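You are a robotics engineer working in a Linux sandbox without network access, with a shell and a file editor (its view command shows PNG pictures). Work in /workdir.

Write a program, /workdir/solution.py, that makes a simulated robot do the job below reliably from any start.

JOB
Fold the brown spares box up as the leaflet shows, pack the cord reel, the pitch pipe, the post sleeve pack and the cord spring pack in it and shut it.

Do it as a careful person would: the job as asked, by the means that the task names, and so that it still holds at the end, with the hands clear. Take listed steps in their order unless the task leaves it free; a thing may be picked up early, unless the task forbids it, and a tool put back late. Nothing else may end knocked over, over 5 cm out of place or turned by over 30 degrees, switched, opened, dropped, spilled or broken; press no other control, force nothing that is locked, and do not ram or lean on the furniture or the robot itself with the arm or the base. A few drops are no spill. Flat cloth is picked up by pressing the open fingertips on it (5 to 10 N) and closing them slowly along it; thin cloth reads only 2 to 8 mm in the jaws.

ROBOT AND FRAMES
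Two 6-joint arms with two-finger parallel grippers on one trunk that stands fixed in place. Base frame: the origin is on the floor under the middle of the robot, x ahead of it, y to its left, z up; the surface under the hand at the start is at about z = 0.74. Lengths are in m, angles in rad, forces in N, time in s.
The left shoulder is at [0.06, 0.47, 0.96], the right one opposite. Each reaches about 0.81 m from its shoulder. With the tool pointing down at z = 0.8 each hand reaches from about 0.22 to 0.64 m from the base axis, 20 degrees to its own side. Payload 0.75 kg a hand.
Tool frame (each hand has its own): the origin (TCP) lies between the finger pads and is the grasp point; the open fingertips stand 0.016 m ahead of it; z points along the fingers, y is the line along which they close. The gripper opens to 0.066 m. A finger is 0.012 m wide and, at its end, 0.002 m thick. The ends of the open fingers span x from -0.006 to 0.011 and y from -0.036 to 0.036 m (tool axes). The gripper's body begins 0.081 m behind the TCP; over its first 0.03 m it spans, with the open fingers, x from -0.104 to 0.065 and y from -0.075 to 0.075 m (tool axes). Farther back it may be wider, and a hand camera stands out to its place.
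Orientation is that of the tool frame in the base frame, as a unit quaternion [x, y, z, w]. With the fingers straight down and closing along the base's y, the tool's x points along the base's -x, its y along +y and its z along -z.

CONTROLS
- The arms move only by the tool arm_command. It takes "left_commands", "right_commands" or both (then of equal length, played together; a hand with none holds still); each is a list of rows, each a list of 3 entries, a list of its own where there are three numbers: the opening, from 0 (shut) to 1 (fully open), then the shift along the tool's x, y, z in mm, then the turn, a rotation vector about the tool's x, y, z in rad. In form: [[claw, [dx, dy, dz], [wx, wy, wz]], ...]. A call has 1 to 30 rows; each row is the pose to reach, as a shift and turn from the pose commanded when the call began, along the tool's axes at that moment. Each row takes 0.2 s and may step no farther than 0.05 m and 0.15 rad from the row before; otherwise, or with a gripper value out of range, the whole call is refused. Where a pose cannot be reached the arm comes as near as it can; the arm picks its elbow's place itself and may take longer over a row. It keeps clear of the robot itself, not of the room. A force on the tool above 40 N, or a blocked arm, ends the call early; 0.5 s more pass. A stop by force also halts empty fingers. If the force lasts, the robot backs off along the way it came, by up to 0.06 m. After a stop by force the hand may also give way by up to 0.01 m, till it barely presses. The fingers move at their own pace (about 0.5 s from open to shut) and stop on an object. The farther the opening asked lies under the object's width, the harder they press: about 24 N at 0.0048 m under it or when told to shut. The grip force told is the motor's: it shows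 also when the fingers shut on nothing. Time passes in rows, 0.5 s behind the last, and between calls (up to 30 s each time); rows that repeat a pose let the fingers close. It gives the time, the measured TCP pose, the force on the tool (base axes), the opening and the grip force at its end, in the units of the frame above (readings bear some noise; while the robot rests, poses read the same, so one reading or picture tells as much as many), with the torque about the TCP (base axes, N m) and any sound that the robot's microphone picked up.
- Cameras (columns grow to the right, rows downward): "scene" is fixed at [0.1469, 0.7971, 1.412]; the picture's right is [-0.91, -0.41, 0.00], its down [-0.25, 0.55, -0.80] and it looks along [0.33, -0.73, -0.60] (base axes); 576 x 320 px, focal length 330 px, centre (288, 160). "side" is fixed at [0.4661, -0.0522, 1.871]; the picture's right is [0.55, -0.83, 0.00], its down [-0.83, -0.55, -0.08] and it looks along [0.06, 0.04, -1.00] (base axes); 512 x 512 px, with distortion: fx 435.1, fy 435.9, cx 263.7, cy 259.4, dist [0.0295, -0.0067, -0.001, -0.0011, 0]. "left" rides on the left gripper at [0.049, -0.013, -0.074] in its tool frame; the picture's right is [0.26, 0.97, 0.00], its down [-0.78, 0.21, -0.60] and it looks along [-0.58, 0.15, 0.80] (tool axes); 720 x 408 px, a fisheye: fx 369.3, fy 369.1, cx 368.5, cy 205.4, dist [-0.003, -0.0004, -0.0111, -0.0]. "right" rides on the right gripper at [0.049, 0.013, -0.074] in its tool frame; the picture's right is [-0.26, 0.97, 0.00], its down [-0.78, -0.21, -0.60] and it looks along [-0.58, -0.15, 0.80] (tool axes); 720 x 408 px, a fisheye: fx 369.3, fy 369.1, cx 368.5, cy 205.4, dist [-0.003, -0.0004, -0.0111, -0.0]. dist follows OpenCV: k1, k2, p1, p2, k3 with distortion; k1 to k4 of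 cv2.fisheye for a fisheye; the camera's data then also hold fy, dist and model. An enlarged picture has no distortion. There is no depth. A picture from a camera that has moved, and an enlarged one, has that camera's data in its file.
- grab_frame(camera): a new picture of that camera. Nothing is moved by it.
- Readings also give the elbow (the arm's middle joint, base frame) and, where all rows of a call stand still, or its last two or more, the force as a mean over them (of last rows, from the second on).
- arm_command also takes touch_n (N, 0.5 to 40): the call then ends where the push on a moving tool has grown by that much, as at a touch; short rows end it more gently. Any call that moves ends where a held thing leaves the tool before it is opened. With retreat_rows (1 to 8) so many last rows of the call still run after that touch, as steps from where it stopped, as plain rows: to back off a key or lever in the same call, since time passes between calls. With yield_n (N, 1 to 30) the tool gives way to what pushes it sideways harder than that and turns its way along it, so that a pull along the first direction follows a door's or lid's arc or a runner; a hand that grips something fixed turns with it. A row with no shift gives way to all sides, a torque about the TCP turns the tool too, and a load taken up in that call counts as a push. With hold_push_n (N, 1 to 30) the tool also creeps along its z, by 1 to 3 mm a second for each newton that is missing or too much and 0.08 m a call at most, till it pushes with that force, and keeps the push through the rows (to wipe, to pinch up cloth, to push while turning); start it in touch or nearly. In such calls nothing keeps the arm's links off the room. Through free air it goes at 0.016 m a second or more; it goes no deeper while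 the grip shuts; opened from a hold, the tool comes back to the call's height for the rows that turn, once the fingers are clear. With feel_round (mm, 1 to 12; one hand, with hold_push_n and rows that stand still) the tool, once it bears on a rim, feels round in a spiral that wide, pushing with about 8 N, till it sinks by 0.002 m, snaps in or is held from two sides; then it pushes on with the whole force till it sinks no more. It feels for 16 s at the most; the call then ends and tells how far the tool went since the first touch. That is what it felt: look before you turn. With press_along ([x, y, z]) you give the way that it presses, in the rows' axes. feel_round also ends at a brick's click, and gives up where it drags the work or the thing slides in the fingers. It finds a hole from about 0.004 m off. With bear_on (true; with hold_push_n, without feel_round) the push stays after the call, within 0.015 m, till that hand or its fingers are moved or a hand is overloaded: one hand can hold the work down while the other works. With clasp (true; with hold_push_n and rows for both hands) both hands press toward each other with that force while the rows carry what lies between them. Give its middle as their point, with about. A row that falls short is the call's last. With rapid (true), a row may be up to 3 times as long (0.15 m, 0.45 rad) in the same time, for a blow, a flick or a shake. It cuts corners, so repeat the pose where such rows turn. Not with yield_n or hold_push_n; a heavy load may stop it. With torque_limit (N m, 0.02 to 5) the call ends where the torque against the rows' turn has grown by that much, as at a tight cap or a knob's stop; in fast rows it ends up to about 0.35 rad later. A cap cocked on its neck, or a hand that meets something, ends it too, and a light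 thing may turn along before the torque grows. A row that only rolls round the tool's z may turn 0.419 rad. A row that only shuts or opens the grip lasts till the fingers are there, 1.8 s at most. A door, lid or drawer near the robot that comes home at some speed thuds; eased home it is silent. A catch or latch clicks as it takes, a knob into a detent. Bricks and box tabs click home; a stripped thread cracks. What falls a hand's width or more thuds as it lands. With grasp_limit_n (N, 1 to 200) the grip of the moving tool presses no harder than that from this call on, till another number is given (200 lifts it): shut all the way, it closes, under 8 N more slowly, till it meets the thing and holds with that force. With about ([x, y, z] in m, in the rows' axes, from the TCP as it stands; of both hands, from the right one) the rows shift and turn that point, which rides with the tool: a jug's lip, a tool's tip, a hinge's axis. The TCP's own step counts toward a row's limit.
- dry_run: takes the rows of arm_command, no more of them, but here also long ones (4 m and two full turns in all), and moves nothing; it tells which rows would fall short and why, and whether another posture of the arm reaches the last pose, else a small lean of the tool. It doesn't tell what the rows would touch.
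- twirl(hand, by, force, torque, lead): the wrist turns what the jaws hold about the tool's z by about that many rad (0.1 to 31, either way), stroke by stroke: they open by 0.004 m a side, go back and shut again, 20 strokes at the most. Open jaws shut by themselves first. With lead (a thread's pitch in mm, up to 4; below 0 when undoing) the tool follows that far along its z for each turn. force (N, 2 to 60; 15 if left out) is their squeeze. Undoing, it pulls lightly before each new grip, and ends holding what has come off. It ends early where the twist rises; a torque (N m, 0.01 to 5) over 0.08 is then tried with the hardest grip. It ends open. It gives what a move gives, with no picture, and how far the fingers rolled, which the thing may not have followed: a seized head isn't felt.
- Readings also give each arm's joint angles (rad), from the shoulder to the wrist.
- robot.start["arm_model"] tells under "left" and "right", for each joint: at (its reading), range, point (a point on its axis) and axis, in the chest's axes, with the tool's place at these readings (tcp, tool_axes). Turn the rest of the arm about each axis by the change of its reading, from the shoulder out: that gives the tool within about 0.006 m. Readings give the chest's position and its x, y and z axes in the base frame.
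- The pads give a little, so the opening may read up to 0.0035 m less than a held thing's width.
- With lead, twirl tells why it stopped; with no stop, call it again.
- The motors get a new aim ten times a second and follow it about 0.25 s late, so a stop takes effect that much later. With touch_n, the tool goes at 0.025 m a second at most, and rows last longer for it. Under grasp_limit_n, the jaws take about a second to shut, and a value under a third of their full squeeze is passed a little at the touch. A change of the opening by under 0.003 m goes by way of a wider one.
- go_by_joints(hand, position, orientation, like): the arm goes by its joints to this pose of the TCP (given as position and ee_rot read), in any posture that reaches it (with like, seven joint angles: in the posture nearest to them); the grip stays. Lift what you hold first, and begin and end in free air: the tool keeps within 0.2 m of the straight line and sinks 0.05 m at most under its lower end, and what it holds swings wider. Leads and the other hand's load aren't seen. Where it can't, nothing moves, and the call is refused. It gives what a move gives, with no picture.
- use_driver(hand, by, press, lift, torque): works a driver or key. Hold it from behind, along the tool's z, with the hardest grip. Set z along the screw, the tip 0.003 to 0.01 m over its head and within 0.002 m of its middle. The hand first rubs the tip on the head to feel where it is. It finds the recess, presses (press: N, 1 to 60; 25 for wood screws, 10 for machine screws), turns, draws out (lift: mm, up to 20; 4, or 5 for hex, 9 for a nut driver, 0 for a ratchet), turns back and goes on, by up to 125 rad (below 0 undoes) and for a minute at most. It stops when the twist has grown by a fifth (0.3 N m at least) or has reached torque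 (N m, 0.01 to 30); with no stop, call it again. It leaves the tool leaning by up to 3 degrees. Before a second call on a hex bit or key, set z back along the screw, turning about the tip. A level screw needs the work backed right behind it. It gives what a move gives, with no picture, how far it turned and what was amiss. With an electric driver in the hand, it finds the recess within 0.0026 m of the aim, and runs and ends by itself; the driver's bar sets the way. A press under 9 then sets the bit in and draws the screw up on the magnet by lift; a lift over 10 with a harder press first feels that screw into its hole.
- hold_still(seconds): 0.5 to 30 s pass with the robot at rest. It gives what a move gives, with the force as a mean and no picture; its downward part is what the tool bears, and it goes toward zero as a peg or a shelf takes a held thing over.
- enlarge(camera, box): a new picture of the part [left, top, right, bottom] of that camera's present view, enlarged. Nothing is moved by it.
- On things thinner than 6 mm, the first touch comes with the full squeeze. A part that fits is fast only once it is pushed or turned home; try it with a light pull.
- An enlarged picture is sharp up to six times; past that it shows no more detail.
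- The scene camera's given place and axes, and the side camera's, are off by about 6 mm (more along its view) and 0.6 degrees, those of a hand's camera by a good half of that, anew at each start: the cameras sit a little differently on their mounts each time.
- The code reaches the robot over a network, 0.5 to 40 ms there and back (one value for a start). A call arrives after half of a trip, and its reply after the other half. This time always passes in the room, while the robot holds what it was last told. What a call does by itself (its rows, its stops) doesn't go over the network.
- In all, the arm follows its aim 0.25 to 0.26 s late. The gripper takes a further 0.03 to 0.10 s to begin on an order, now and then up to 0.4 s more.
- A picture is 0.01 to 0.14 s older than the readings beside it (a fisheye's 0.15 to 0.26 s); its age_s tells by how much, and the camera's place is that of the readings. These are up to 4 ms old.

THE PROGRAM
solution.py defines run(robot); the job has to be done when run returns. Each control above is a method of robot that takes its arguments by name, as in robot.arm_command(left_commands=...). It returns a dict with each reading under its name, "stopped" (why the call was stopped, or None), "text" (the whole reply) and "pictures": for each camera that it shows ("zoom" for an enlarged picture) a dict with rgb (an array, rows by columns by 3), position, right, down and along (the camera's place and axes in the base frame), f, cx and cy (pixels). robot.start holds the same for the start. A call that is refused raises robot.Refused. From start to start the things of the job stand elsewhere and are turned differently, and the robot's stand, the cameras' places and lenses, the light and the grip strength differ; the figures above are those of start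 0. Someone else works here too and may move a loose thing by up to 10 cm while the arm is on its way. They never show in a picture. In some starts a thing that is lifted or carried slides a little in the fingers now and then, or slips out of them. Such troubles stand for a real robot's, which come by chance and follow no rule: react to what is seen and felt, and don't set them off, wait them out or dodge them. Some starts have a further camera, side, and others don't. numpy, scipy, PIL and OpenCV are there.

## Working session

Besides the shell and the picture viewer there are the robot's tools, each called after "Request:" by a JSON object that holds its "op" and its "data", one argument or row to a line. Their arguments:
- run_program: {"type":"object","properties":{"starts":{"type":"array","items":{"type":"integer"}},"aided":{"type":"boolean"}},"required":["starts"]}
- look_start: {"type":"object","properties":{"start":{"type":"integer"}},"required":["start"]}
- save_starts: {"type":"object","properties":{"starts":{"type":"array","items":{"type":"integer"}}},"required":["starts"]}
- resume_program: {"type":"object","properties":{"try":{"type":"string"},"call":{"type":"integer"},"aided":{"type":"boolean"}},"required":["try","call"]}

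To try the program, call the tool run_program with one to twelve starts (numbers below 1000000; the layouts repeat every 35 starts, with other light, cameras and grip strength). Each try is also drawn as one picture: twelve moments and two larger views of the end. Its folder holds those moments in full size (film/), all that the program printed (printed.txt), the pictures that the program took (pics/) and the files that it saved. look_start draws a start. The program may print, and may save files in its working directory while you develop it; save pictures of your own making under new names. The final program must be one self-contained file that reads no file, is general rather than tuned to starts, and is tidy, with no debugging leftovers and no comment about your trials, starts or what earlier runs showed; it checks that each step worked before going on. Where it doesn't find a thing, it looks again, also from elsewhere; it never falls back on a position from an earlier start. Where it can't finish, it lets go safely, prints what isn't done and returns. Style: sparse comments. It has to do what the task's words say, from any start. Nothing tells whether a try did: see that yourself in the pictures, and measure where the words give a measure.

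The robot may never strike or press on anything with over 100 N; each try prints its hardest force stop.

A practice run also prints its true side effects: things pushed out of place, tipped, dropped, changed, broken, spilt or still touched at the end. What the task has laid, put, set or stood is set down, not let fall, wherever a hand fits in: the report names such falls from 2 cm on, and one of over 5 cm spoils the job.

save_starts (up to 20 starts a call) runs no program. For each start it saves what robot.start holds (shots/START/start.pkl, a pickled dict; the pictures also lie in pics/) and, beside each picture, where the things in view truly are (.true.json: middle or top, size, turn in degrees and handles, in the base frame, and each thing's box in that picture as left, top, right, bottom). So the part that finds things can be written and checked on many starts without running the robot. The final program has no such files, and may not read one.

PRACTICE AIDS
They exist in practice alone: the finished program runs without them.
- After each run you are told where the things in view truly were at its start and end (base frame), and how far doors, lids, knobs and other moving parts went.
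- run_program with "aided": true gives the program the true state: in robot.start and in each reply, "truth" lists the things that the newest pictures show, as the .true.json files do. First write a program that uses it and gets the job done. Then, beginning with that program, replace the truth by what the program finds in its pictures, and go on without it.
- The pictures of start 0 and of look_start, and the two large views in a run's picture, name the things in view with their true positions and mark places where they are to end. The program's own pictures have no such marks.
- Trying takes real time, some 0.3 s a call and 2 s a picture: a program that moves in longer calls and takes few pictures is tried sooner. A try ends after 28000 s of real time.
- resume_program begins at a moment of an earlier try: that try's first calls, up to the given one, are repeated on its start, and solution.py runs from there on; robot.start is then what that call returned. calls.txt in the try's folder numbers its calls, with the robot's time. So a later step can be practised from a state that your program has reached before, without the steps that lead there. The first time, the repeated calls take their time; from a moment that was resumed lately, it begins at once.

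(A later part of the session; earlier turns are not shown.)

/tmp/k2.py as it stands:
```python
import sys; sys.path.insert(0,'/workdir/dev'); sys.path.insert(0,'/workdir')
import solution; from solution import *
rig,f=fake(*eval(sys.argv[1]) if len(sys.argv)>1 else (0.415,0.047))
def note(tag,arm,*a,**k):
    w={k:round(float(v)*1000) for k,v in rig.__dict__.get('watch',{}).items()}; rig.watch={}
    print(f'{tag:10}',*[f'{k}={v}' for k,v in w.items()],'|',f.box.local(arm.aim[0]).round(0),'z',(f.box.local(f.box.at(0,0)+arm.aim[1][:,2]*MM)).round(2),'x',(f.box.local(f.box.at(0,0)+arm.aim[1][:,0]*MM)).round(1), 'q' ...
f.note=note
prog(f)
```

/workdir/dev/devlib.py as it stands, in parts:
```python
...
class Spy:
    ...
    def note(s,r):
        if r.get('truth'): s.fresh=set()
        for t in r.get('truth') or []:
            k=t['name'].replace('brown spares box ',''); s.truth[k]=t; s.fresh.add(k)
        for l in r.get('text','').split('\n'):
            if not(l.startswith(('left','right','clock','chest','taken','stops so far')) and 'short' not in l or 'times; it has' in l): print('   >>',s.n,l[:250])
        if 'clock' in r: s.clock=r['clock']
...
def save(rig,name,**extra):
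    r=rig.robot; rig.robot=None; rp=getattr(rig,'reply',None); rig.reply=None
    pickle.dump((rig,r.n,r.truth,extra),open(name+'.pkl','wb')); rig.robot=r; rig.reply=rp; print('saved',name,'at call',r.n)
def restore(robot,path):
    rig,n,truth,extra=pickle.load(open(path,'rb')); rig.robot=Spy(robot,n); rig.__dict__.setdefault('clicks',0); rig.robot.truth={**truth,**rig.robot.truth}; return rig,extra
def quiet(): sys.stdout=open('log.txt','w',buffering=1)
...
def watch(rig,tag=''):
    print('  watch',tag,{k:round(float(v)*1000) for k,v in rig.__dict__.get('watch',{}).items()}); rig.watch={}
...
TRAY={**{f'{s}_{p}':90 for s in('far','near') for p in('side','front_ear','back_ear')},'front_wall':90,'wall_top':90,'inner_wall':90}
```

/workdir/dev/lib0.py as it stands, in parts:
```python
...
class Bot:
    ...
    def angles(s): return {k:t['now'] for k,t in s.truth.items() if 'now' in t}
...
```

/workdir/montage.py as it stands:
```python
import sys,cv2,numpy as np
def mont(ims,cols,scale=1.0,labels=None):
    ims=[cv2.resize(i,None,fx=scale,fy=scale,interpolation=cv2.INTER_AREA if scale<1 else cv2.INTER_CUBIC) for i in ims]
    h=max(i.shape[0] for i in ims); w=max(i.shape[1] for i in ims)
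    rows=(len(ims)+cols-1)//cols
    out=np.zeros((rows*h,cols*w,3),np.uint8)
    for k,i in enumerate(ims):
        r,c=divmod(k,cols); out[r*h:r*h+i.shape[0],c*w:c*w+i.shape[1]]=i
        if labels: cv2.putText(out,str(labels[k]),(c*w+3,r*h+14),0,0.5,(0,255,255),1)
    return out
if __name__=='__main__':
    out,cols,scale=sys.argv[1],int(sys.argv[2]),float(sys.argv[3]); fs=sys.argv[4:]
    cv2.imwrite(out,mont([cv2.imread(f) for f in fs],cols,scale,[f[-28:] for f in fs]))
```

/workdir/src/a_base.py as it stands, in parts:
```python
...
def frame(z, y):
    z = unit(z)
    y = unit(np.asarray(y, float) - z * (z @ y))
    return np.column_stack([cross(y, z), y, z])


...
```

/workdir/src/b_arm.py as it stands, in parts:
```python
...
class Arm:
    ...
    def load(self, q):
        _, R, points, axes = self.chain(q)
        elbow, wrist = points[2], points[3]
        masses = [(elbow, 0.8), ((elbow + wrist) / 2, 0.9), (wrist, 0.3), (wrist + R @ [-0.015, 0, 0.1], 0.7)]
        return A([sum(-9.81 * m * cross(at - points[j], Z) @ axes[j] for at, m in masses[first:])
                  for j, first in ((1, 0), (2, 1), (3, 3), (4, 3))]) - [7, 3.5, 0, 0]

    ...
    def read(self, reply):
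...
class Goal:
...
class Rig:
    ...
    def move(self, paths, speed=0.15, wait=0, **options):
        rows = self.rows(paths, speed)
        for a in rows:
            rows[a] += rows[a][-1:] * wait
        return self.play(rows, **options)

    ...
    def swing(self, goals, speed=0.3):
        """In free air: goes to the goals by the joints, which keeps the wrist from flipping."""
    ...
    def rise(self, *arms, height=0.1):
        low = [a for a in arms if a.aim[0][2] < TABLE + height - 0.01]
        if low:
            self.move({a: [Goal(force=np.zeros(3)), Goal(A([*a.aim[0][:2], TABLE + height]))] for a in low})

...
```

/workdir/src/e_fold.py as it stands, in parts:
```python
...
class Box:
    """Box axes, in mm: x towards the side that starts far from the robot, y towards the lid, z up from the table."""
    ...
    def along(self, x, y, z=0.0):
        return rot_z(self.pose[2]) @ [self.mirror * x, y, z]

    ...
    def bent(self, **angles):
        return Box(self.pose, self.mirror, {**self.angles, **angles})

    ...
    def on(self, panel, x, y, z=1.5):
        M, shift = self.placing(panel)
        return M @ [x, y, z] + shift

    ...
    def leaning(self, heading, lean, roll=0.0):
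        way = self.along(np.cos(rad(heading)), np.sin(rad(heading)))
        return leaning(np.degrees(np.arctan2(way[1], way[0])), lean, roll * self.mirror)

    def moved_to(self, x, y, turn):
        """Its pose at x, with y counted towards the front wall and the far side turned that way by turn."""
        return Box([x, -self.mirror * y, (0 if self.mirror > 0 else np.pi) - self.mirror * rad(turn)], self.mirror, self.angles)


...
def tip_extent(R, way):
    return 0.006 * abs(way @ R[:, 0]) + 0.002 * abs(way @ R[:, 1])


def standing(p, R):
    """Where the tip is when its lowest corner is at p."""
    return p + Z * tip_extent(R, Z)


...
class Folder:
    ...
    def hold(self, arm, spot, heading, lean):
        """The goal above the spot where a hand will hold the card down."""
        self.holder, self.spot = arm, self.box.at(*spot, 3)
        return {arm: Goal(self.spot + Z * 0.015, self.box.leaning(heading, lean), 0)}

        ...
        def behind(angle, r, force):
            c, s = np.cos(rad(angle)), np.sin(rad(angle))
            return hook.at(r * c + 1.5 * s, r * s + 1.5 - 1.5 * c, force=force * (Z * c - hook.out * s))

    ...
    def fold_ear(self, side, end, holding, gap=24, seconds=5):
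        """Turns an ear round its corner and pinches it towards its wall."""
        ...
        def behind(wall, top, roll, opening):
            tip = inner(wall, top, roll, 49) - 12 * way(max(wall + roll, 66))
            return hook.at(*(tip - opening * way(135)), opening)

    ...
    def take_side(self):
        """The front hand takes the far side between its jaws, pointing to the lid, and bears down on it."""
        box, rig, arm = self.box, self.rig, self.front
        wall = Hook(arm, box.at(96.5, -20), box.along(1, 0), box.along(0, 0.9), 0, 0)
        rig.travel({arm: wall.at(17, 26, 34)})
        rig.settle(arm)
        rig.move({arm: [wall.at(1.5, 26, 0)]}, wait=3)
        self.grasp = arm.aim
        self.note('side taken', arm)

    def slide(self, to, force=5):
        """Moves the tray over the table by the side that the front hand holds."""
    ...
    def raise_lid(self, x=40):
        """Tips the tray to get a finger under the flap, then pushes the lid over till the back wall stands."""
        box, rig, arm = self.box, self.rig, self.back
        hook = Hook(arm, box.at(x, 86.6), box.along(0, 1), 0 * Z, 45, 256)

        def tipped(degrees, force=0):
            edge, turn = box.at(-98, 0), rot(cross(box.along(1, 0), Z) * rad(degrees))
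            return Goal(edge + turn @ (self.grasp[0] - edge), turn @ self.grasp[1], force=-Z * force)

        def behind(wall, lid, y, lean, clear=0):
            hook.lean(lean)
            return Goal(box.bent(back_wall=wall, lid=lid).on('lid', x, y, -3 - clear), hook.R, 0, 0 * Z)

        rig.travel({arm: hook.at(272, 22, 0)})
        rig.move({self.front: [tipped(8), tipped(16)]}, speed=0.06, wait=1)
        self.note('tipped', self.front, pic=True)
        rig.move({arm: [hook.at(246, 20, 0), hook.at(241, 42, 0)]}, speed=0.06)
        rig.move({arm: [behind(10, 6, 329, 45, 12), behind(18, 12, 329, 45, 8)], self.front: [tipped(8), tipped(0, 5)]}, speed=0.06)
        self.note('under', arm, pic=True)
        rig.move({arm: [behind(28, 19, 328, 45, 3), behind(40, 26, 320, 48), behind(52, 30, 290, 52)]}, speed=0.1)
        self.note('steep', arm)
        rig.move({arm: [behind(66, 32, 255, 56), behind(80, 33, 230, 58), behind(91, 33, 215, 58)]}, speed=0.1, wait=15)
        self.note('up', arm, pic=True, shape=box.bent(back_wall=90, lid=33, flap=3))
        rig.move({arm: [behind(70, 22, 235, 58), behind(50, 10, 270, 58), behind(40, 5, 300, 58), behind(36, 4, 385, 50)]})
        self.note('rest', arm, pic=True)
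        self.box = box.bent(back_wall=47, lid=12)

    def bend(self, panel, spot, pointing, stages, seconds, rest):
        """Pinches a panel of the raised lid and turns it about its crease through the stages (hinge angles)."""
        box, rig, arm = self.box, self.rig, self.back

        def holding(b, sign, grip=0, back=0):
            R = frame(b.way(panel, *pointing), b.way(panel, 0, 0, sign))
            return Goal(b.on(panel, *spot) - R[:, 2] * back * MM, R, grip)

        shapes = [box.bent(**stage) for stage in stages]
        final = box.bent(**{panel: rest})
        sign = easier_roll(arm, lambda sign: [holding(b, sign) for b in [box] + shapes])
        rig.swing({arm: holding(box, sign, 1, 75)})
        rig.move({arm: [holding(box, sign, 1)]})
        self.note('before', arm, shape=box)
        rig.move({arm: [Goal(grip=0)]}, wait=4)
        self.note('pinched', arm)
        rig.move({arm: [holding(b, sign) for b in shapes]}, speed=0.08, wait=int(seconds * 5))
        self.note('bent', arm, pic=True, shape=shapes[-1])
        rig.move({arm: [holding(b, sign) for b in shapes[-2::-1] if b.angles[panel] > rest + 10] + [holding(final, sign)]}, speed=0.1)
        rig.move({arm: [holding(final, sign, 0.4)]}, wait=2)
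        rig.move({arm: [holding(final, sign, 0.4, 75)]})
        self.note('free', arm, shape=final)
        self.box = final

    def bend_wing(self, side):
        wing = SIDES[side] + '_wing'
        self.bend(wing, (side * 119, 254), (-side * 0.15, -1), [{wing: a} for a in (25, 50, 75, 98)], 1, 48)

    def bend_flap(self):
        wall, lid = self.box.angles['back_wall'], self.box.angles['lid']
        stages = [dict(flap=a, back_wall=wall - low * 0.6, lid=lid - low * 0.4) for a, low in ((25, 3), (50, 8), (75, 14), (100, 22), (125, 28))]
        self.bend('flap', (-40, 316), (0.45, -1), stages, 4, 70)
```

View /workdir/v/m.png

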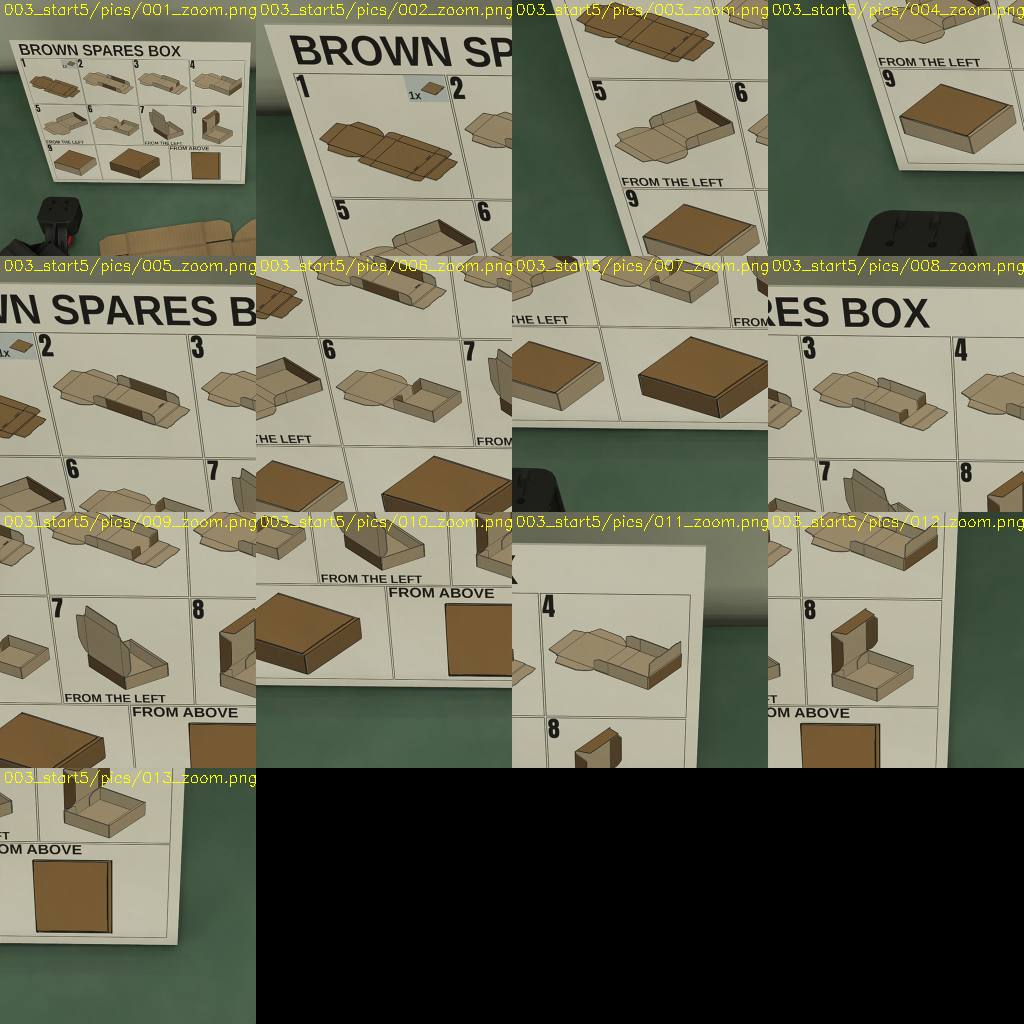

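```bash
cd /workdir && cat dev/layouts.py | head -30; python3 - <<'E'
import pickle,numpy as np
L=pickle.load(open('dev/layouts.pkl','rb'))
print(type(L), L[0] if not isinstance(L,dict) else list(L.items())[0])
E
```

```text
import sys; sys.path.insert(0,'/workdir/dev'); sys.path.insert(0,'/workdir')
from devlib import *
import json,cam
from montage import mont
ims=[];L={}
for s in range(35):
    th={}
    for f in glob.glob(f'/workdir/shots/{s}/pics/*.true.json'):
        for t in json.load(open(f))['things']: th[t['name']]=t
    c=cam.load(f'/workdir/shots/{s}/pics/000_side.png')
    res=0.004
    im=cam.ortho(c,(0,0),-np.pi/2,(-0.65,0.65),(0.1,0.85),res,0.74)[:,:,::-1].copy()
    px=lambda p:np.stack([(-p[...,1]+0.65)/res,(0.85-p[...,0])/res],-1)
    b=th['brown spares box']; m=1 if abs(b['yaw'])>90 else -1
    pose=A([0.39,0.10*m,np.pi*(m>0)])
    cv2.polylines(im,[px(placed(pose,np.c_[OUTLINE,0*OUTLINE[:,0]])).astype(np.int32)],True,(255,255,0),1)
    for n,col in(('cord reel',(0,0,0)),('pitch pipe',(0,0,255)),('post sleeve pack',(0,255,255)),('cord spring pack',(255,0,0))):
        if n in th: cv2.circle(im,tuple(px(A(th[n]['centre'])).astype(int)),8,col,1)
    ims.append(im); L[s]=th
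pickle.dump(L,open('/workdir/dev/layouts.pkl','wb'))
cv2.imwrite('/workdir/v/m.png',mont(ims,5,1,list(range(35))))
<class 'dict'> (0, {'brown spares box': {'name': 'brown spares box', 'centre': [0.379, -0.107, 0.741], 'size': [0.193, 0.173, 0.003], 'yaw': -18.0, 'tilt': 0, 'foot_top_z': [0.74, 0.743], 'box': [76, -108, 278, 130]}, 'cord reel': {'name': 'cord reel', 'centre': [0.33, 0.404, 0.751], 'size': [0.05, 0.05, 0.022], 'yaw': -4.0, 'tilt': 0, 'foot_top_z': [0.74, 0.762], 'box': [579, 69, 626, 120]}, 'brown spares box inside': {'name': 'brown spares box inside', 'top': [0.379, -0.105, 0.743], 'size': [0.166, 0.136], 'yaw': -18.0}, 'pitch pipe': {'name': 'pitch pipe', 'centre': [0.642, 0.283, 0.749], 'size': [0.053, 0.053, 0.018], 'yaw': -42.0, 'tilt': 0, 'foot_top_z': [0.74, 0.758], 'box': [414, 252, 451, 285]}, 'post sleeve pack': {'name': 'post sleeve pack', 'centre': [0.291, -0.348, 0.75], 'size': [0.07, 0.042, 0.02], 'yaw': 83.0, 'tilt': 0, 'foot_top_z': [0.74, 0.76], 'box': [-6, -69, 61, 17]}, 'cord spring pack': {'name': 'cord spring pack', 'centre': [0.669, -0.344, 0.749], 'size': [0.062, 0.036, 0.018], 'yaw': 159.0, 'tilt': 0, 'foot_top_z': [0.74, 0.758]}, 'brown spares box right front ear': {'name': 'brown spares box right front ear', 'centre': [0.461, -0.251, 0.741], 'handles': [[0.45, -0.272, 0.741]], 'moves': 'turns', 'axis': [-0.95, 0.3, 0.0], 'pivot': [0.47, -0.224, 0.741], 'now': -0.0, 'shut_open': [90.0, 0.0], 'box': [45, 60, 89, 122]}, 'brown spares box wall top': {'name': 'brown spares box wall top', 'centre': [0.336, -0.242, 0.741], 'moves': 'turns', 'axis': [-0.95, 0.3, 0.0], 'pivot': [0.337, -0.238, 0.741], 'now': -0.0, 'shut_open': [90.0, 0.0], 'box': [41, -83, 109, 73]}, 'brown spares box inner wall': {'name': 'brown spares box inner wall', 'centre':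 [0.327, -0.269, 0.741], 'handles': [[0.322, -0.285, 0.741]], 'moves': 'turns', 'axis': [-0.95, 0.3, 0.0], 'pivot': [0.335, -0.245, 0.741], 'now': -0.0, 'shut_open': [90.0, 0.0], 'box': [8, -104, 117, 84]}, 'brown spares box front wall': {'name': 'brown spares box front wall', 'centre': [0.345, -0.214, 0.741], 'moves': 'turns', 'axis': [-0.95, 0.3, 0.0], 'pivot': [0.352, -0.19, 0.741], 'now': -0.0, 'shut_open': [90.0, 0.0], 'box': [41, -97, 140, 93]}, 'brown spares box right side': {'name': 'brown spares box right side', 'centre': [0.495, -0.144, 0.741], 'moves': 'turns', 'axis': [-0.3, -0.95, 0.0], 'pivot': [0.471, -0.136, 0.741], 'now': 0.0, 'shut_open': [90.0, 0.0], 'box': [77, 67, 166, 135]}, 'brown spares box left lid wing': {'name': 'brown spares box left lid wing', 'centre': [0.34, 0.139, 0.741], 'handles': [[0.329, 0.155, 0.741]], 'moves': 'turns', 'axis': [0.3, 0.95, 0.0], 'pivot': [0.358, 0.13, 0.741], 'now': 0.0, 'shut_open': [90.0, 0.0], 'box': [307, -6, 451, 79]}, 'brown spares box left back ear': {'name': 'brown spares box left back ear', 'centre': [0.296, 0.037, 0.741], 'handles': [[0.313, 0.054, 0.741]], 'moves': 'turns', 'axis': [0.95, -0.3, 0.0], 'pivot': [0.287, 0.01, 0.741], 'now': 0.0, 'shut_open': [90.0, 0.0], 'box': [256, -68, 333, 4]}, 'brown spares box lid': {'name': 'brown spares box lid', 'centre': [0.445, 0.102, 0.741], 'moves': 'turns', 'axis': [0.95, -0.3, 0.0], 'pivot': [0.421, 0.024, 0.741], 'now': 0.0, 'shut_open': [90.0, 0.0], 'box': [246, 5, 445, 205]}, 'brown spares box back wall': {'name': 'brown spares box back wall', 'centre': [0.413, 0.0, 0.741], 'moves': 'turns', 'axis': [0.95, -0.3, 0.0], 'pivot': [0.405, -0.025, 0.741], 'now': -0.0, 'shut_open': [90.0, 0.0], 'box': [204, -25, 311, 111]}, 'brown spares box lid flap': {'name': 'brown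 spares box lid flap', 'centre': [0.477, 0.199, 0.741], 'handles': [[0.481, 0.213, 0.741]], 'moves': 'turns', 'axis': [0.95, -0.3, 0.0], 'pivot': [0.47, 0.179, 0.741], 'now': 0.0, 'shut_open': [90.0, 0.0], 'box': [359, 85, 467, 209]}})
```

```bash
cd /workdir && python3 - <<'E'
import pickle,numpy as np
L=pickle.load(open('dev/layouts.pkl','rb'))
for s,th in L.items():
    b=th['brown spares box']; o=f"{s:2} box {b['centre'][0]:.2f} {b['centre'][1]:5.2f} {b['yaw']:5.0f} |"
    for n in('cord reel','pitch pipe','post sleeve pack','cord spring pack'):
        if n not in th: o+='  ?'; continue
        t=th[n]; c=np.array(t['centre'][:2]); d=c-[0.06,0.47*np.sign(c[1])]
        rel=(t['yaw']-np.degrees(np.arctan2(d[1],d[0]))+90)%180-90
        o+=f" {c[0]:.2f} {c[1]:5.2f} r{np.hypot(*d):.2f}"+(f" {rel:4.0f}" if 'pack' in n else '')+' |'
    print(o)
E
```

```text
 0 box 0.38 -0.11   -18 | 0.33  0.40 r0.28 | 0.64  0.28 r0.61 | 0.29 -0.35 r0.26   55 | 0.67 -0.34 r0.62  -33 |
 1 box 0.40  0.02   162 | 0.62  0.27 r0.59 | 0.30  0.28 r0.30 | 0.54 -0.27 r0.52   88 | 0.56 -0.37 r0.51  -84 |
 2 box 0.40  0.12   154 | 0.44  0.40 r0.39 | 0.60  0.41 r0.54 | 0.48 -0.25 r0.47   18 | 0.61 -0.25 r0.59   32 |
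 3 box 0.44  0.07  -179 | 0.49  0.34 r0.46 | 0.38  0.35 r0.34 | 0.33 -0.35 r0.30  -81 | 0.47 -0.43 r0.42   18 |
 4 box 0.48  0.04   166 | 0.38  0.33 r0.35 | 0.51  0.31 r0.47 | 0.39 -0.47 r0.33   80 | 0.39 -0.38 r0.34   27 |
 5 box 0.42  0.12  -172 | 0.35  0.38 r0.30 | 0.54  0.36 r0.49 | 0.32 -0.30 r0.31   66 | 0.39 -0.31 r0.37   46 |
 6 box 0.41 -0.02  -157 | 0.48  0.45 r0.42 | 0.55  0.34 r0.51 | 0.43 -0.42 r0.38   -3 | 0.60 -0.38 r0.55    6 |
 7 box 0.46 -0.08  -168 | 0.55  0.29 r0.52 | 0.36  0.32 r0.33 | 0.30 -0.43 r0.24  -85 | 0.42 -0.52 r0.36  -22 |
 8 box 0.45 -0.01   174 | 0.36  0.41 r0.30 | 0.50  0.34 r0.46 | 0.47 -0.49 r0.41   23 | 0.62 -0.40 r0.57   13 |
 9 box 0.33 -0.02  -166 | 0.58  0.36 r0.53 | 0.49  0.27 r0.47 | 0.32 -0.43 r0.26  -21 | 0.52 -0.39 r0.47  -65 |
10 box 0.40  0.06    24 | 0.54  0.49 r0.48 | 0.27  0.45 r0.21 | 0.28 -0.28 r0.29   31 | 0.44 -0.39 r0.39   47 |
11 box 0.40 -0.05   156 | 0.45  0.41 r0.40 | 0.41  0.31 r0.39 | 0.57 -0.32 r0.53   82 | 0.58 -0.41 r0.52    4 |
12 box 0.44  0.04   166 | 0.38  0.41 r0.33 | 0.54  0.29 r0.52 | 0.50 -0.44 r0.45  -85 | 0.59 -0.21 r0.59   -1 |
13 box 0.46  0.00  -160 | 0.40  0.34 r0.36 | 0.49  0.27 r0.48 | 0.61 -0.39 r0.56   34 | 0.37 -0.37 r0.33  -89 |
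14 box 0.50 -0.01  -177 | 0.43  0.31 r0.41 | 0.53  0.31 r0.50 | 0.34 -0.37 r0.30  -72 | 0.60 -0.42 r0.54   88 |
15 box 0.45  0.02   175 | 0.25  0.33 r0.24 | 0.40  0.44 r0.34 | 0.61 -0.34 r0.56  -54 | 0.32 -0.37 r0.28    8 |
16 box 0.42  0.02  -180 | 0.49  0.31 r0.46 | 0.65  0.23 r0.64 | 0.38 -0.38 r0.33   46 | 0.51 -0.42 r0.46  -79 |
17 box 0.44  0.08   149 | 0.41  0.40 r0.36 | 0.69  0.32 r0.64 | 0.34 -0.35 r0.30  -77 | 0.56 -0.30 r0.52    8 |
18 box 0.33  0.10   165 | 0.51  0.47 r0.45 | 0.30  0.40 r0.25 | 0.21 -0.33 r0.21   30 | 0.39 -0.42 r0.33   -9 |
19 box 0.42  0.04   177 | 0.34  0.32 r0.32 | 0.66  0.28 r0.63 | 0.71 -0.45 r0.65   -8 | 0.34 -0.38 r0.30  -58 |
20 box 0.44  0.02  -178 | 0.44  0.43 r0.38 | 0.53  0.34 r0.48 | 0.59 -0.34 r0.55  -64 | 0.38 -0.43 r0.32   62 |
21 box 0.39  0.01   174 | 0.50  0.48 r0.44 | 0.47  0.29 r0.45 | 0.51 -0.39 r0.46  -11 | 0.62 -0.38 r0.57   58 |
22 box 0.43  0.06  -165 | 0.45  0.36 r0.40 | 0.58  0.33 r0.54 | 0.27 -0.23 r0.32    4 | 0.42 -0.35 r0.38   60 |
23 box 0.35  0.10   172 | 0.30  0.35 r0.27 | 0.60  0.49 r0.54 | 0.40 -0.36 r0.36   26 | 0.56 -0.30 r0.52  -83 |
24 box 0.49  0.05   -12 | 0.32  0.29 r0.32 | 0.29  0.47 r0.23 | 0.40 -0.29 r0.38   57 | 0.51 -0.30 r0.48   20 |
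25 box 0.46  0.18  -172 | 0.45  0.50 r0.39 | 0.58  0.39 r0.53 | 0.59 -0.46 r0.53  -26 | 0.42 -0.25 r0.42   26 |
26 box 0.37  0.15   152 | 0.35  0.41 r0.30 | 0.64  0.37 r0.58 | 0.36 -0.29 r0.35    6 | 0.36 -0.39 r0.31  -52 |
27 box 0.41  0.20   176 | 0.41  0.44 r0.35 | 0.45  0.56 r0.40 | 0.43 -0.36 r0.38   80 | 0.45 -0.27 r0.44   -7 |
28 box 0.46  0.05   149 | 0.31  0.29 r0.31 | 0.66  0.35 r0.61 | 0.55 -0.42 r0.49   20 | 0.41 -0.32 r0.38   63 |
29 box 0.40 -0.01  -174 | 0.44  0.43 r0.38 | 0.32  0.53 r0.27 | 0.61 -0.31 r0.57  -21 | 0.39 -0.42 r0.34  -37 |
30 box 0.37  0.06   168 | 0.35  0.58 r0.31 | 0.47  0.29 r0.45 | 0.68 -0.20 r0.68  -63 | 0.53 -0.36 r0.48  -40 |
31 box 0.37  0.06   148 | 0.41  0.51 r0.35 | 0.54  0.36 r0.49 | 0.53 -0.34 r0.48   13 | 0.39 -0.29 r0.38   76 |
32 box 0.46  0.06   171 | 0.36  0.38 r0.32 | 0.53  0.39 r0.48 | 0.47 -0.34 r0.43   -2 | 0.60 -0.44 r0.54  -21 |
33 box 0.38  0.19  -176 | 0.52  0.38 r0.47 | 0.43  0.47 r0.37 | 0.38 -0.25 r0.38   61 | 0.48 -0.21 r0.50  -27 |
34 box 0.41  0.09   143 | 0.70  0.30 r0.67 | 0.40  0.48 r0.34 | 0.39 -0.29 r0.37   44 | 0.54 -0.42 r0.48   31 |
```

```bash
cd /workdir && python3 - <<'E'
s=open('src/e_fold.py').read()
a=s.index("        rig.move({arm: [behind(28, 19, 328, 45, 3)")
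b=s.index("    def bend(self")
s=s[:a]+'''        rig.move({arm: [behind(28, 19, 328, 45, 3), behind(38, 28, 322, 48), behind(38, 38, 280, 50), behind(36, 42, 200, 50, 4)]}, speed=0.1)
        self.note('steep', arm)
        rig.move({arm: [behind(36, 42, 145, 50, 6), behind(44, 0, 133, 50)]}, speed=0.08)
        self.note('low', arm, pic=True, shape=box.bent(back_wall=40, lid=40))
        rig.move({arm: [behind(60, 0, 130, 50), behind(75, 0, 129, 50), behind(91, 0, 128, 50)]}, speed=0.05, wait=25)
        self.note('up', arm, pic=True, shape=box.bent(back_wall=90, lid=17, flap=3))
        rig.move({arm: [behind(70, 0, 129, 50), behind(44, 0, 133, 50, 4), behind(40, 22, 200, 50, 15), behind(40, 15, 300, 50, 25)]})
        self.note('rest', arm, pic=True)
        self.box = box.bent(back_wall=50, lid=15)

'''+s[b:]
s+='''
    def guide_wings(self, a=125, depth=25):
        """A fingertip on each wing turns it in, and together they draw the lid down till the wings are inside."""
        box, rig = self.box, self.rig
        hands = {self.front: 1, self.back: -1}

        def touching(arm, wall, lid, wing):
            side = hands[arm]
            shape = box.bent(back_wall=wall, lid=lid)
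            R = frame(box.along(-side, 0.25, -0.75), box.along(0, 1))
            sign = np.sign(R[2, 0]) * -1
            R = R * [sign, sign, 1]
            x = 92 + depth / np.tan(rad(wing)) + 1.5 + tip_extent(R, box.along(1, 0)) / MM
            return Goal(shape.on('lid', side * x, 137.5 + a, 1.5 + depth), R, 0)

        def both(*places):
            return {arm: [touching(arm, *place) for place in places] for arm in hands}

        wall, lid = box.angles['back_wall'], box.angles['lid']
        rig.swing({arm: Goal(path[0].p + Z * 0.03, path[0].R, 0) for arm, path in both((wall, lid, 22)).items()})
        rig.move(both((wall, lid, 30)))
        self.note('beside', self.front, shape=box, pic=True)
        rig.move(both((wall, lid, 60), (wall + 2, lid + 2, 90)), speed=0.05)
        self.note('clamped', self.front, pic=True)
        self.note('clamped', self.back)
        for place in (72, 22, 96), (86, 32, 100), (90, 45, 100), (90, 57, 100), (90, 69, 100):
            rig.move(both(place), speed=0.06)
            self.note(str(place), self.front, shape=box.bent(back_wall=place[0], lid=place[1], far_wing=100, near_wing=100))
        self.note('in', self.back, pic=True)
        rig.move(both((90, 69, 45)), speed=0.05)
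        self.note('free', self.front, pic=True)
        self.box = box.bent(back_wall=90, lid=68, far_wing=90, near_wing=90)
'''
open('src/e_fold.py','w').write(s)
E
cat > solution.py <<'E'
import sys; sys.path.insert(0,'/workdir/dev')
from devlib import *
def prog(f):
    rig=f.rig; real=hasattr(rig.robot,'note')
    f.box=f.box.bent(**TRAY)
    f.fold_ear(-1,1,f.hold(f.front,(0,-15),90,22)); rig.rise(*rig.arms); f.sync(); watch(rig)
    f.take_side(); f.slide(f.box.moved_to(0.405,0.047,0),0); f.sync()
    if real: save(rig,'c',box=f.box,grasp=f.grasp)
    f.raise_lid(); f.slide(f.box.moved_to(0.385,0.02,-10)); f.sync(); watch(rig)
    f.bend_wing(1); f.sync(); f.bend_wing(-1); f.sync(); f.bend_flap(); f.sync(); watch(rig)
    if real: save(rig,'b',box=f.box,grasp=f.grasp)
    rig.swing({f.back:Goal(A([0.3,0.33*f.back.side,0.95]),leaning(0,0))}); f.note('park',f.back)
    f.slide(f.box.moved_to(0.39,0,90)); f.note('turned',f.front,shape=f.box); f.sync()
    rig.go(f.front,grip=0.45,force=0*Z,wait=3); rig.rise(f.front,height=0.15); f.sync(); f.note('up',f.front,shape=f.box)
    if real: save(rig,'a',box=f.box)
    else: f.guide_wings()
def run(robot):
    quiet(); rig,ex_=restore(robot,'/workdir/runs/051_start5/a.pkl')
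    f=Folder(rig,Box(ex_['box']))
    prog(f)
E
sed -i 's/{tag:10}/{str(tag):10}/' /tmp/k2.py; python3 /tmp/k2.py "(0.432,0.067,6)" 2>&1 | cut -c1-230 | tail -48
```

```text
105        hands=45 plat=88 -foot=-470 body z=27 elbow=143 q4=54 | [-21.  76.  12.] z [-0.   -0.62 -0.78] x [ 0.  -0.8  0.6] q [0.7 0.8 1.4 1.  0.7 1.5] 
back       hands=60 plat=118 -foot=-474 body z=27 elbow=148 q4=60 | [-79. 145.  12.] z [-0.   -0.62 -0.78] x [ 0.  -0.8  0.6] q [0.7 0.7 1.9 1.2 0.6 1.1] 
pinch      hands=41 plat=101 -foot=-460 body z=27 elbow=160 q4=55 | [-86.  47.  12.] z [-0.   -0.62 -0.78] x [ 0.  -0.8  0.6] q [0.8 0.8 1.6 1.1 0.5 1.4] 
  watch  {'hands': 44, 'plat': 105, '-foot': -460, 'body z': 27, 'elbow': 149, 'q4': 55}
side taken hands=95 plat=135 -foot=-555 body z=36 elbow=136 q4=74 | [ 98. -20.  30.] z [-0.    0.67 -0.74] x [0.  0.7 0.7] q [-0.5  0.9  1.4 -1.   0.7 -1.4] 
tipped     hands=9000 plat=135 -foot=-552 body z=36 elbow=132 q4=51 | [ 82. -20.  83.] z [ 0.2   0.67 -0.71] x [-0.2  0.7  0.6] q [-0.6  0.6  1.6 -1.1  0.5 -1.1] 
under      hands=9000 plat=203 -foot=-540 body z=36 elbow=132 q4=56 | [ 40. 307. 102.] z [-0.   -0.71 -0.71] x [-1.  0.  0.] q [ 0.1  0.4  1.9  1.   1.  -0.5] 
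steep      hands=9000 plat=205 -foot=-540 body z=36 elbow=172 q4=80 | [ 40. 149.  91.] z [-0.   -0.77 -0.64] x [-1.  0.  0.] q [ 0.5  0.6  1.7  1.2  0.8 -0.4] 
low        hands=9000 plat=203 -foot=-540 body z=35 elbow=165 q4=74 | [ 40. 123.  30.] z [-0.   -0.77 -0.64] x [-1.  0.  0.] q [ 0.5  0.8  1.6  1.4  0.7 -0.6] left:far_side 3 right:lid 4
up         hands=9000 plat=203 -foot=-540 body z=36 elbow=157 q4=71 | [40. 90. 43.] z [-0.   -0.77 -0.64] x [-1.  0.  0.] q [ 0.6  0.8  1.6  1.3  0.7 -0.4] left:far_side 3 right:lid 31
rest       hands=9000 plat=203 -foot=-540 body z=33 elbow=161 q4=73 | [ 40. 243. 150.] z [-0.   -0.77 -0.64] x [-1.  0.  0.] q [ 0.3  0.4  1.9  1.1  1.  -0.4] 
  watch  {'hands': 9000, 'plat': 222, '-foot': -539, 'body z': 36, 'elbow': 111, 'q4': 80}
before     hands=9000 plat=232 -foot=-535 body z=36 elbow=136 q4=102 | [119. 169. 146.] z [-0.15 -0.42 -0.9 ] x [-1.   0.1  0.1] q [0.5 0.5 1.4 0.5 1.1 0.4] left:far_side 3 right:flap 10
pinched    hands=9000 plat=232 -foot=-535 body z=36 elbow=143 q4=111 | [119. 169. 146.] z [-0.15 -0.42 -0.9 ] x [-1.   0.1  0.1] q [0.5 0.5 1.4 0.5 1.1 0.4] 
bent       hands=9000 plat=232 -foot=-535 body z=36 elbow=135 q4=101 | [ 88. 144. 157.] z [ 0.02 -0.28 -0.96] x [ 0.1  1.  -0.3] q [ 0.6  0.4  1.5  0.2  1.  -1. ] left:far_side 3 right:flap 5
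free       hands=9000 plat=232 -foot=-535 body z=36 elbow=125 q4=103 | [118. 174. 225.] z [-0.1  -0.32 -0.94] x [-0.7  0.7 -0.2] q [ 0.5  0.4  1.3  0.3  1.3 -0.2] left:far_side 3 right:flap 47
before     hands=9000 plat=60 -foot=-535 body z=36 elbow=133 q4=46 | [-119.  169.  146.] z [ 0.15 -0.42 -0.9 ] x [1.  0.1 0.1] q [ 1.1 -0.   2.2 -0.1  0.5 -1.8] left:far_side 3 right:flap 10
pinched    hands=9000 plat=73 -foot=-535 body z=36 elbow=224 q4=46 | [-119.  169.  146.] z [ 0.15 -0.42 -0.9 ] x [1.  0.1 0.1] q [ 1.1 -0.   2.2 -0.1  0.5 -1.8] 
bent       hands=9000 plat=75 -foot=-535 body z=36 elbow=191 q4=49 | [-88. 144. 157.] z [-0.02 -0.28 -0.96] x [-0.1  1.  -0.3] q [ 1.   0.2  1.9  0.2  0.8 -0.4] left:far_side 3 right:flap 4
free       hands=9000 plat=80 -foot=-535 body z=36 elbow=192 q4=68 | [-118.  174.  225.] z [ 0.1  -0.32 -0.94] x [ 0.7  0.7 -0.2] q [ 1.1 -0.1  2.   0.   0.9 -1. ] left:far_side 3 right:flap 47
before     hands=9000 plat=127 -foot=-535 body z=36 elbow=201 q4=56 | [-40. 195. 202.] z [ 0.41 -0.39 -0.83] x [-0.9 -0.2 -0.4] q [ 1.  -0.1  2.2 -0.4  0.6  1.6] left:far_side 3 right:flap 36
pinched    hands=9000 plat=150 -foot=-535 body z=36 elbow=220 q4=56 | [-40. 195. 202.] z [ 0.41 -0.39 -0.83] x [-0.9 -0.2 -0.4] q [ 1.  -0.1  2.2 -0.4  0.6  1.6] 
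bent       hands=9000 plat=50 -foot=-535 body z=36 elbow=142 q4=72 | [-40. 245. 132.] z [ 0.41  0.87 -0.28] x [-0.9  0.4 -0.1] q [ 1.2  0.8  1.4 -0.7  2.   1.1] left:far_side 3 right:flap 4
Traceback (most recent call last):
  File "/tmp/k2.py", line 8, in <module>
    prog(f)
    ~~~~^^^
  File "/workdir/solution.py", line 10, in prog
    f.bend_wing(1); f.sync(); f.bend_wing(-1); f.sync(); f.bend_flap(); f.sync(); watch(rig)
                                                         ~~~~~~~~~~~^^
  File "<string>", line 873, in bend_flap
  File "<string>", line 862, in bend
  File "<string>", line 282, in move
  File "<string>", line 226, in rows
devlib.Failed: the right hand does not reach [ 0.293 -0.095  0.988]
```

```bash
cd /workdir && python3 - <<'E'
s=open('src/e_fold.py').read()
s=s.replace("rig.move({arm: [holding(final, sign, 0.4, 75)]})","rig.move({arm: [holding(final, sign, 0.4, away)]})")
s=s.replace("stages, seconds, rest):","stages, seconds, rest, away):")
s=s.replace("98)], 1, 48)","98)], 1, 48, 75)").replace("stages, 4, 70)","stages, 4, 70, 42)")
open('src/e_fold.py','w').write(s)
E
python3 /tmp/k2.py "(0.432,0.067,6)" 2>&1 | cut -c1-230 | tail -n +23
```

```text
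bent       hands=9000 plat=50 -foot=-535 body z=36 elbow=142 q4=72 | [-40. 245. 132.] z [ 0.41  0.87 -0.28] x [-0.9  0.4 -0.1] q [ 1.2  0.8  1.4 -0.7  2.   1.1] left:far_side 3 right:flap 4
free       hands=9000 plat=60 -foot=-535 body z=36 elbow=101 q4=180 | [-57. 150. 226.] z [ 0.41  0.64 -0.64] x [-0.9  0.3 -0.3] q [ 1.2  0.7  1.  -0.6  2.1  1.1] left:far_side 3 right:flap 47
  watch  {}
park       hands=9000 plat=163 -foot=-535 body z=36 elbow=114 q4=123 | [-23. 359. 210.] z [-0.  0. -1.] x [-1.   0.2  0. ] q [ 0.5 -0.2  2.1  0.   1.2  0.5] 
Traceback (most recent call last):
  File "/tmp/k2.py", line 8, in <module>
    prog(f)
    ~~~~^^^
  File "/workdir/solution.py", line 13, in prog
    f.slide(f.box.moved_to(0.39,0,90)); f.note('turned',f.front,shape=f.box); f.sync()
    ~~~~~~~^^^^^^^^^^^^^^^^^^^^^^^^^^^
  File "<string>", line 810, in slide
  File "<string>", line 282, in move
  File "<string>", line 226, in rows
devlib.Failed: the left hand does not reach [0.456 0.082 0.77 ]
```

```bash
cd /workdir && sed -i 's/wall = Hook(arm, box.at(96.5, -20), box.along(1, 0), box.along(0, 0.9), 0, 0)/wall = Hook(arm, box.at(96.5, -30), box.along(1, 0), box.along(0, 0.45), 0, 0)/' src/e_fold.py; python3 /tmp/k2.py "(0.432,0.067,6)" 2>&1 | cut -c1-230 | tail -n +5
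```

```text
side taken hands=9000 plat=135 -foot=-546 body z=83 elbow=114 q4=87 | [ 98. -30.  28.] z [ 0.    0.41 -0.91] x [-0.  -0.9 -0.4] q [-0.5  0.9  1.2 -0.4  0.9  1.2] 
tipped     hands=9000 plat=135 -foot=-543 body z=39 elbow=115 q4=57 | [ 83. -30.  81.] z [ 0.25  0.41 -0.88] x [ 0.1 -0.9 -0.4] q [-0.7  0.6  1.5 -0.3  0.6  1.2] 
under      hands=9000 plat=203 -foot=-529 body z=37 elbow=115 q4=62 | [ 40. 307. 102.] z [-0.   -0.71 -0.71] x [-1.  0.  0.] q [ 0.1  0.4  1.9  1.   1.  -0.5] 
steep      hands=9000 plat=205 -foot=-529 body z=83 elbow=172 q4=80 | [ 40. 149.  91.] z [-0.   -0.77 -0.64] x [-1.  0.  0.] q [ 0.5  0.6  1.7  1.2  0.8 -0.4] 
low        hands=9000 plat=203 -foot=-529 body z=35 elbow=165 q4=74 | [ 40. 123.  30.] z [-0.   -0.77 -0.64] x [-1.  0.  0.] q [ 0.5  0.8  1.6  1.4  0.7 -0.6] left:far_side 9 right:lid 4
up         hands=93 plat=203 -foot=-529 body z=39 elbow=157 q4=71 | [40. 90. 43.] z [-0.   -0.77 -0.64] x [-1.  0.  0.] q [ 0.6  0.8  1.6  1.3  0.7 -0.4] left:far_side 9 right:lid 31
rest       hands=9000 plat=203 -foot=-529 body z=33 elbow=161 q4=73 | [ 40. 243. 150.] z [-0.   -0.77 -0.64] x [-1.  0.  0.] q [ 0.3  0.4  1.9  1.1  1.  -0.4] 
  watch  {'hands': 9000, 'plat': 222, '-foot': -529, 'body z': 83, 'elbow': 93, 'q4': 92}
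before     hands=9000 plat=226 -foot=-522 body z=83 elbow=136 q4=102 | [119. 169. 146.] z [-0.15 -0.42 -0.9 ] x [-1.   0.1  0.1] q [0.5 0.5 1.4 0.5 1.1 0.4] left:far_side 9 right:flap 10
pinched    hands=9000 plat=226 -foot=-522 body z=83 elbow=143 q4=111 | [119. 169. 146.] z [-0.15 -0.42 -0.9 ] x [-1.   0.1  0.1] q [0.5 0.5 1.4 0.5 1.1 0.4] 
bent       hands=9000 plat=226 -foot=-522 body z=83 elbow=135 q4=101 | [ 88. 144. 157.] z [ 0.02 -0.28 -0.96] x [ 0.1  1.  -0.3] q [ 0.6  0.4  1.5  0.2  1.  -1. ] left:far_side 9 right:flap 5
free       hands=9000 plat=226 -foot=-522 body z=83 elbow=125 q4=103 | [118. 174. 225.] z [-0.1  -0.32 -0.94] x [-0.7  0.7 -0.2] q [ 0.5  0.4  1.3  0.3  1.3 -0.2] left:far_side 9 right:flap 47
before     hands=9000 plat=60 -foot=-522 body z=83 elbow=133 q4=46 | [-119.  169.  146.] z [ 0.15 -0.42 -0.9 ] x [1.  0.1 0.1] q [ 1.1 -0.   2.2 -0.1  0.5 -1.8] left:far_side 9 right:flap 10
pinched    hands=9000 plat=73 -foot=-522 body z=83 elbow=224 q4=46 | [-119.  169.  146.] z [ 0.15 -0.42 -0.9 ] x [1.  0.1 0.1] q [ 1.1 -0.   2.2 -0.1  0.5 -1.8] 
bent       hands=9000 plat=75 -foot=-522 body z=83 elbow=191 q4=49 | [-88. 144. 157.] z [-0.02 -0.28 -0.96] x [-0.1  1.  -0.3] q [ 1.   0.2  1.9  0.2  0.8 -0.4] left:far_side 9 right:flap 4
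free       hands=9000 plat=80 -foot=-522 body z=83 elbow=192 q4=68 | [-118.  174.  225.] z [ 0.1  -0.32 -0.94] x [ 0.7  0.7 -0.2] q [ 1.1 -0.1  2.   0.   0.9 -1. ] left:far_side 9 right:flap 47
before     hands=9000 plat=127 -foot=-522 body z=83 elbow=201 q4=56 | [-40. 195. 202.] z [ 0.41 -0.39 -0.83] x [-0.9 -0.2 -0.4] q [ 1.  -0.1  2.2 -0.4  0.6  1.6] left:far_side 9 right:flap 36
pinched    hands=9000 plat=150 -foot=-522 body z=83 elbow=220 q4=56 | [-40. 195. 202.] z [ 0.41 -0.39 -0.83] x [-0.9 -0.2 -0.4] q [ 1.  -0.1  2.2 -0.4  0.6  1.6] 
bent       hands=90 plat=50 -foot=-522 body z=83 elbow=142 q4=72 | [-40. 245. 132.] z [ 0.41  0.87 -0.28] x [-0.9  0.4 -0.1] q [ 1.2  0.8  1.4 -0.7  2.   1.1] left:far_side 9 right:flap 4
free       hands=94 plat=60 -foot=-522 body z=83 elbow=101 q4=180 | [-57. 150. 226.] z [ 0.41  0.64 -0.64] x [-0.9  0.3 -0.3] q [ 1.2  0.7  1.  -0.6  2.1  1.1] left:far_side 9 right:flap 47
  watch  {}
park       hands=9000 plat=163 -foot=-522 body z=83 elbow=114 q4=123 | [-23. 359. 210.] z [-0.  0. -1.] x [-1.   0.2  0. ] q [ 0.5 -0.2  2.1  0.   1.2  0.5] 
turned     hands=9000 plat=76 -foot=-515 body z=83 elbow=105 q4=39 | [ 98. -30.  28.] z [-0.    0.41 -0.91] x [-0.  -0.9 -0.4] q [-1.   0.6  1.8  0.6  0.7 -1.5] left:far_side 9 right:near_wing 267
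up         hands=9000 plat=76 -foot=-352 body z=83 elbow=168 q4=67 | [ 98. -30. 150.] z [-0.    0.41 -0.91] x [-0.  -0.9 -0.4] q [-1.   0.4  1.7  0.5  0.9 -1.3] left:wall_top 128 right:near_wing 267
beside     hands=9000 plat=143 -foot=-498 body z=163 elbow=155 q4=81 | [141. 149. 164.] z [-0.78  0.2  -0.59] x [ 0.6 -0.  -0.8] q [-0.4  0.5  1.6 -1.2  0.8  1.9] left:far_wing 48 right:near_wing 47
clamped    hands=9000 plat=277 -foot=-498 body z=163 elbow=150 q4=74 | [ 97. 139. 167.] z [-0.78  0.2  -0.59] x [ 0.6 -0.  -0.8] q [-0.4  0.6  1.5 -1.2  0.7  1.8] 
clamped    | [-97. 139. 167.] z [ 0.78  0.2  -0.59] x [-0.6  0.  -0.8] q [ 0.4  0.6  1.5  1.2  0.7 -1.8] 
(72, 22, 96) hands=9000 plat=216 -foot=-475 body z=167 elbow=156 q4=64 | [ 95.  69. 173.] z [-0.78  0.2  -0.59] x [ 0.6 -0.  -0.8] q [-0.5  0.4  1.8 -1.3  0.6  1.9] left:far_wing 30 right:lid 29
(86, 32, 100) hands=9000 plat=155 -foot=-405 body z=150 elbow=184 q4=56 | [ 93.   9. 151.] z [-0.78  0.2  -0.59] x [ 0.6 -0.  -0.8] q [-0.6  0.3  2.  -1.6  0.6  2.2] left:far_wing 24 right:lid 24
(90, 45, 100) hands=9000 plat=115 -foot=-360 body z=122 elbow=206 q4=54 | [ 93. -19. 123.] z [-0.78  0.2  -0.59] x [ 0.6 -0.  -0.8] q [-0.7  0.3  2.1 -1.8  0.5  2.4] left:far_wing 22 right:near_wing 22
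(90, 57, 100) hands=9000 plat=93 -foot=-347 body z=98 elbow=216 q4=54 | [ 93. -32. 100.] z [-0.78  0.2  -0.59] x [ 0.6 -0.  -0.8] q [-0.7  0.4  2.2 -2.   0.6  2.6] left:far_wing 21 right:lid 21
(90, 69, 100) hands=9000 plat=78 -foot=-350 body z=73 elbow=219 q4=57 | [ 93. -39.  74.] z [-0.78  0.2  -0.59] x [ 0.6 -0.  -0.8] q [-0.7  0.4  2.2 -2.1  0.6  2.8] left:far_wing 19 right:lid 19
in         | [-93. -39.  74.] z [ 0.78  0.2  -0.59] x [-0.6  0.  -0.8] q [ 0.7  0.4  2.2  2.1  0.6 -2.8] 
free       hands=9000 plat=78 -foot=-350 body z=73 elbow=223 q4=61 | [122. -39.  74.] z [-0.78  0.2  -0.59] x [ 0.6 -0.  -0.8] q [-0.6  0.4  2.3 -2.1  0.6  2.8] 
```

```bash
cd /workdir && python3 - <<'E'
s=open('src/e_fold.py').read()
a=s.index("            R = frame(box.along(-side, 0.25, -0.75)")
b=s.index("        def both(")
s=s[:a]+'''            R = frame(box.along(-side, 0.25, -0.8), Z * side * box.mirror * ROLL)
            x = 92 + depth / np.tan(rad(wing)) + 1.5
            return Goal(touching_with(R, box.along(-side, 0), shape.on('lid', side * x, 137.5 + a, 1.5 + depth)), R, 0)

'''+s[b:]
s=s.replace('''def standing(p, R):''','''def touching_with(R, way, p):
    """Where the tip is when its corner that is foremost along way is at p."""
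    return p - R[:, :2] @ (np.sign(way @ R[:, :2]) * [0.006, 0.0015])


ROLL = 1
def standing(p, R):''')
open('src/e_fold.py','w').write(s)
E
python3 /tmp/k2.py "(0.432,0.067,6)" 2>&1 | cut -c1-230 | tail -n 10;  sed -i 's/^ROLL = 1/ROLL = -1/' src/e_fold.py; python3 /tmp/k2.py "(0.432,0.067,6)" 2>&1 | cut -c1-230 | tail -n 10
```

```text
beside     hands=9000 plat=148 -foot=-531 body z=163 elbow=150 q4=82 | [139. 155. 163.] z [-0.77  0.19 -0.61] x [-0.2 -1.   0. ] q [-0.4  0.6  1.5 -1.1  0.8  0.1] left:far_wing 45 right:near_wing 44
clamped    hands=9000 plat=292 -foot=-531 body z=163 elbow=144 q4=76 | [ 96. 145. 166.] z [-0.77  0.19 -0.61] x [-0.2 -1.   0. ] q [-0.4  0.6  1.5 -1.1  0.8  0. ] 
clamped    | [-96. 145. 166.] z [ 0.77  0.19 -0.61] x [ 0.2 -1.   0. ] q [ 0.4  0.6  1.5  1.1  0.8 -0. ] 
(72, 22, 96) hands=9000 plat=230 -foot=-507 body z=167 elbow=151 q4=65 | [ 93.  74. 172.] z [-0.77  0.19 -0.61] x [-0.2 -1.   0. ] q [-0.5  0.4  1.8 -1.2  0.6  0.1] left:far_wing 27 right:lid 26
(86, 32, 100) hands=9000 plat=168 -foot=-438 body z=150 elbow=180 q4=55 | [ 91.  15. 150.] z [-0.77  0.19 -0.61] x [-0.2 -1.   0. ] q [-0.6  0.3  2.  -1.5  0.6  0.4] left:far_wing 21 right:near_wing 21
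(90, 45, 100) hands=9000 plat=129 -foot=-393 body z=122 elbow=202 q4=52 | [ 91. -14. 122.] z [-0.77  0.19 -0.61] x [-0.2 -1.   0. ] q [-0.7  0.3  2.1 -1.7  0.5  0.6] left:far_wing 20 right:lid 19
(90, 57, 100) hands=9000 plat=108 -foot=-380 body z=99 elbow=212 q4=52 | [ 91. -26.  98.] z [-0.77  0.19 -0.61] x [-0.2 -1.   0. ] q [-0.7  0.4  2.1 -1.9  0.5  0.8] left:far_wing 16 right:lid 16
(90, 69, 100) hands=9000 plat=94 -foot=-383 body z=73 elbow=216 q4=54 | [ 91. -33.  73.] z [-0.77  0.19 -0.61] x [-0.2 -1.   0. ] q [-0.7  0.4  2.2 -2.   0.6  1. ] left:far_wing 16 right:lid 16
in         | [-91. -33.  73.] z [ 0.77  0.19 -0.61] x [ 0.2 -1.   0. ] q [ 0.7  0.4  2.2  2.   0.6 -1. ] 
free       hands=9000 plat=94 -foot=-383 body z=73 elbow=219 q4=57 | [121. -33.  73.] z [-0.77  0.19 -0.61] x [-0.2 -1.   0. ] q [-0.6  0.4  2.2 -2.   0.6  1. ] 
Traceback (most recent call last):
  File "/tmp/k2.py", line 8, in <module>
    prog(f)
    ~~~~^^^
  File "/workdir/solution.py", line 16, in prog
    else: f.guide_wings()
          ~~~~~~~~~~~~~^^
  File "<string>", line 897, in guide_wings
  File "<string>", line 295, in swing
devlib.Failed: the left hand does not reach [0.545 0.158 0.933]
```

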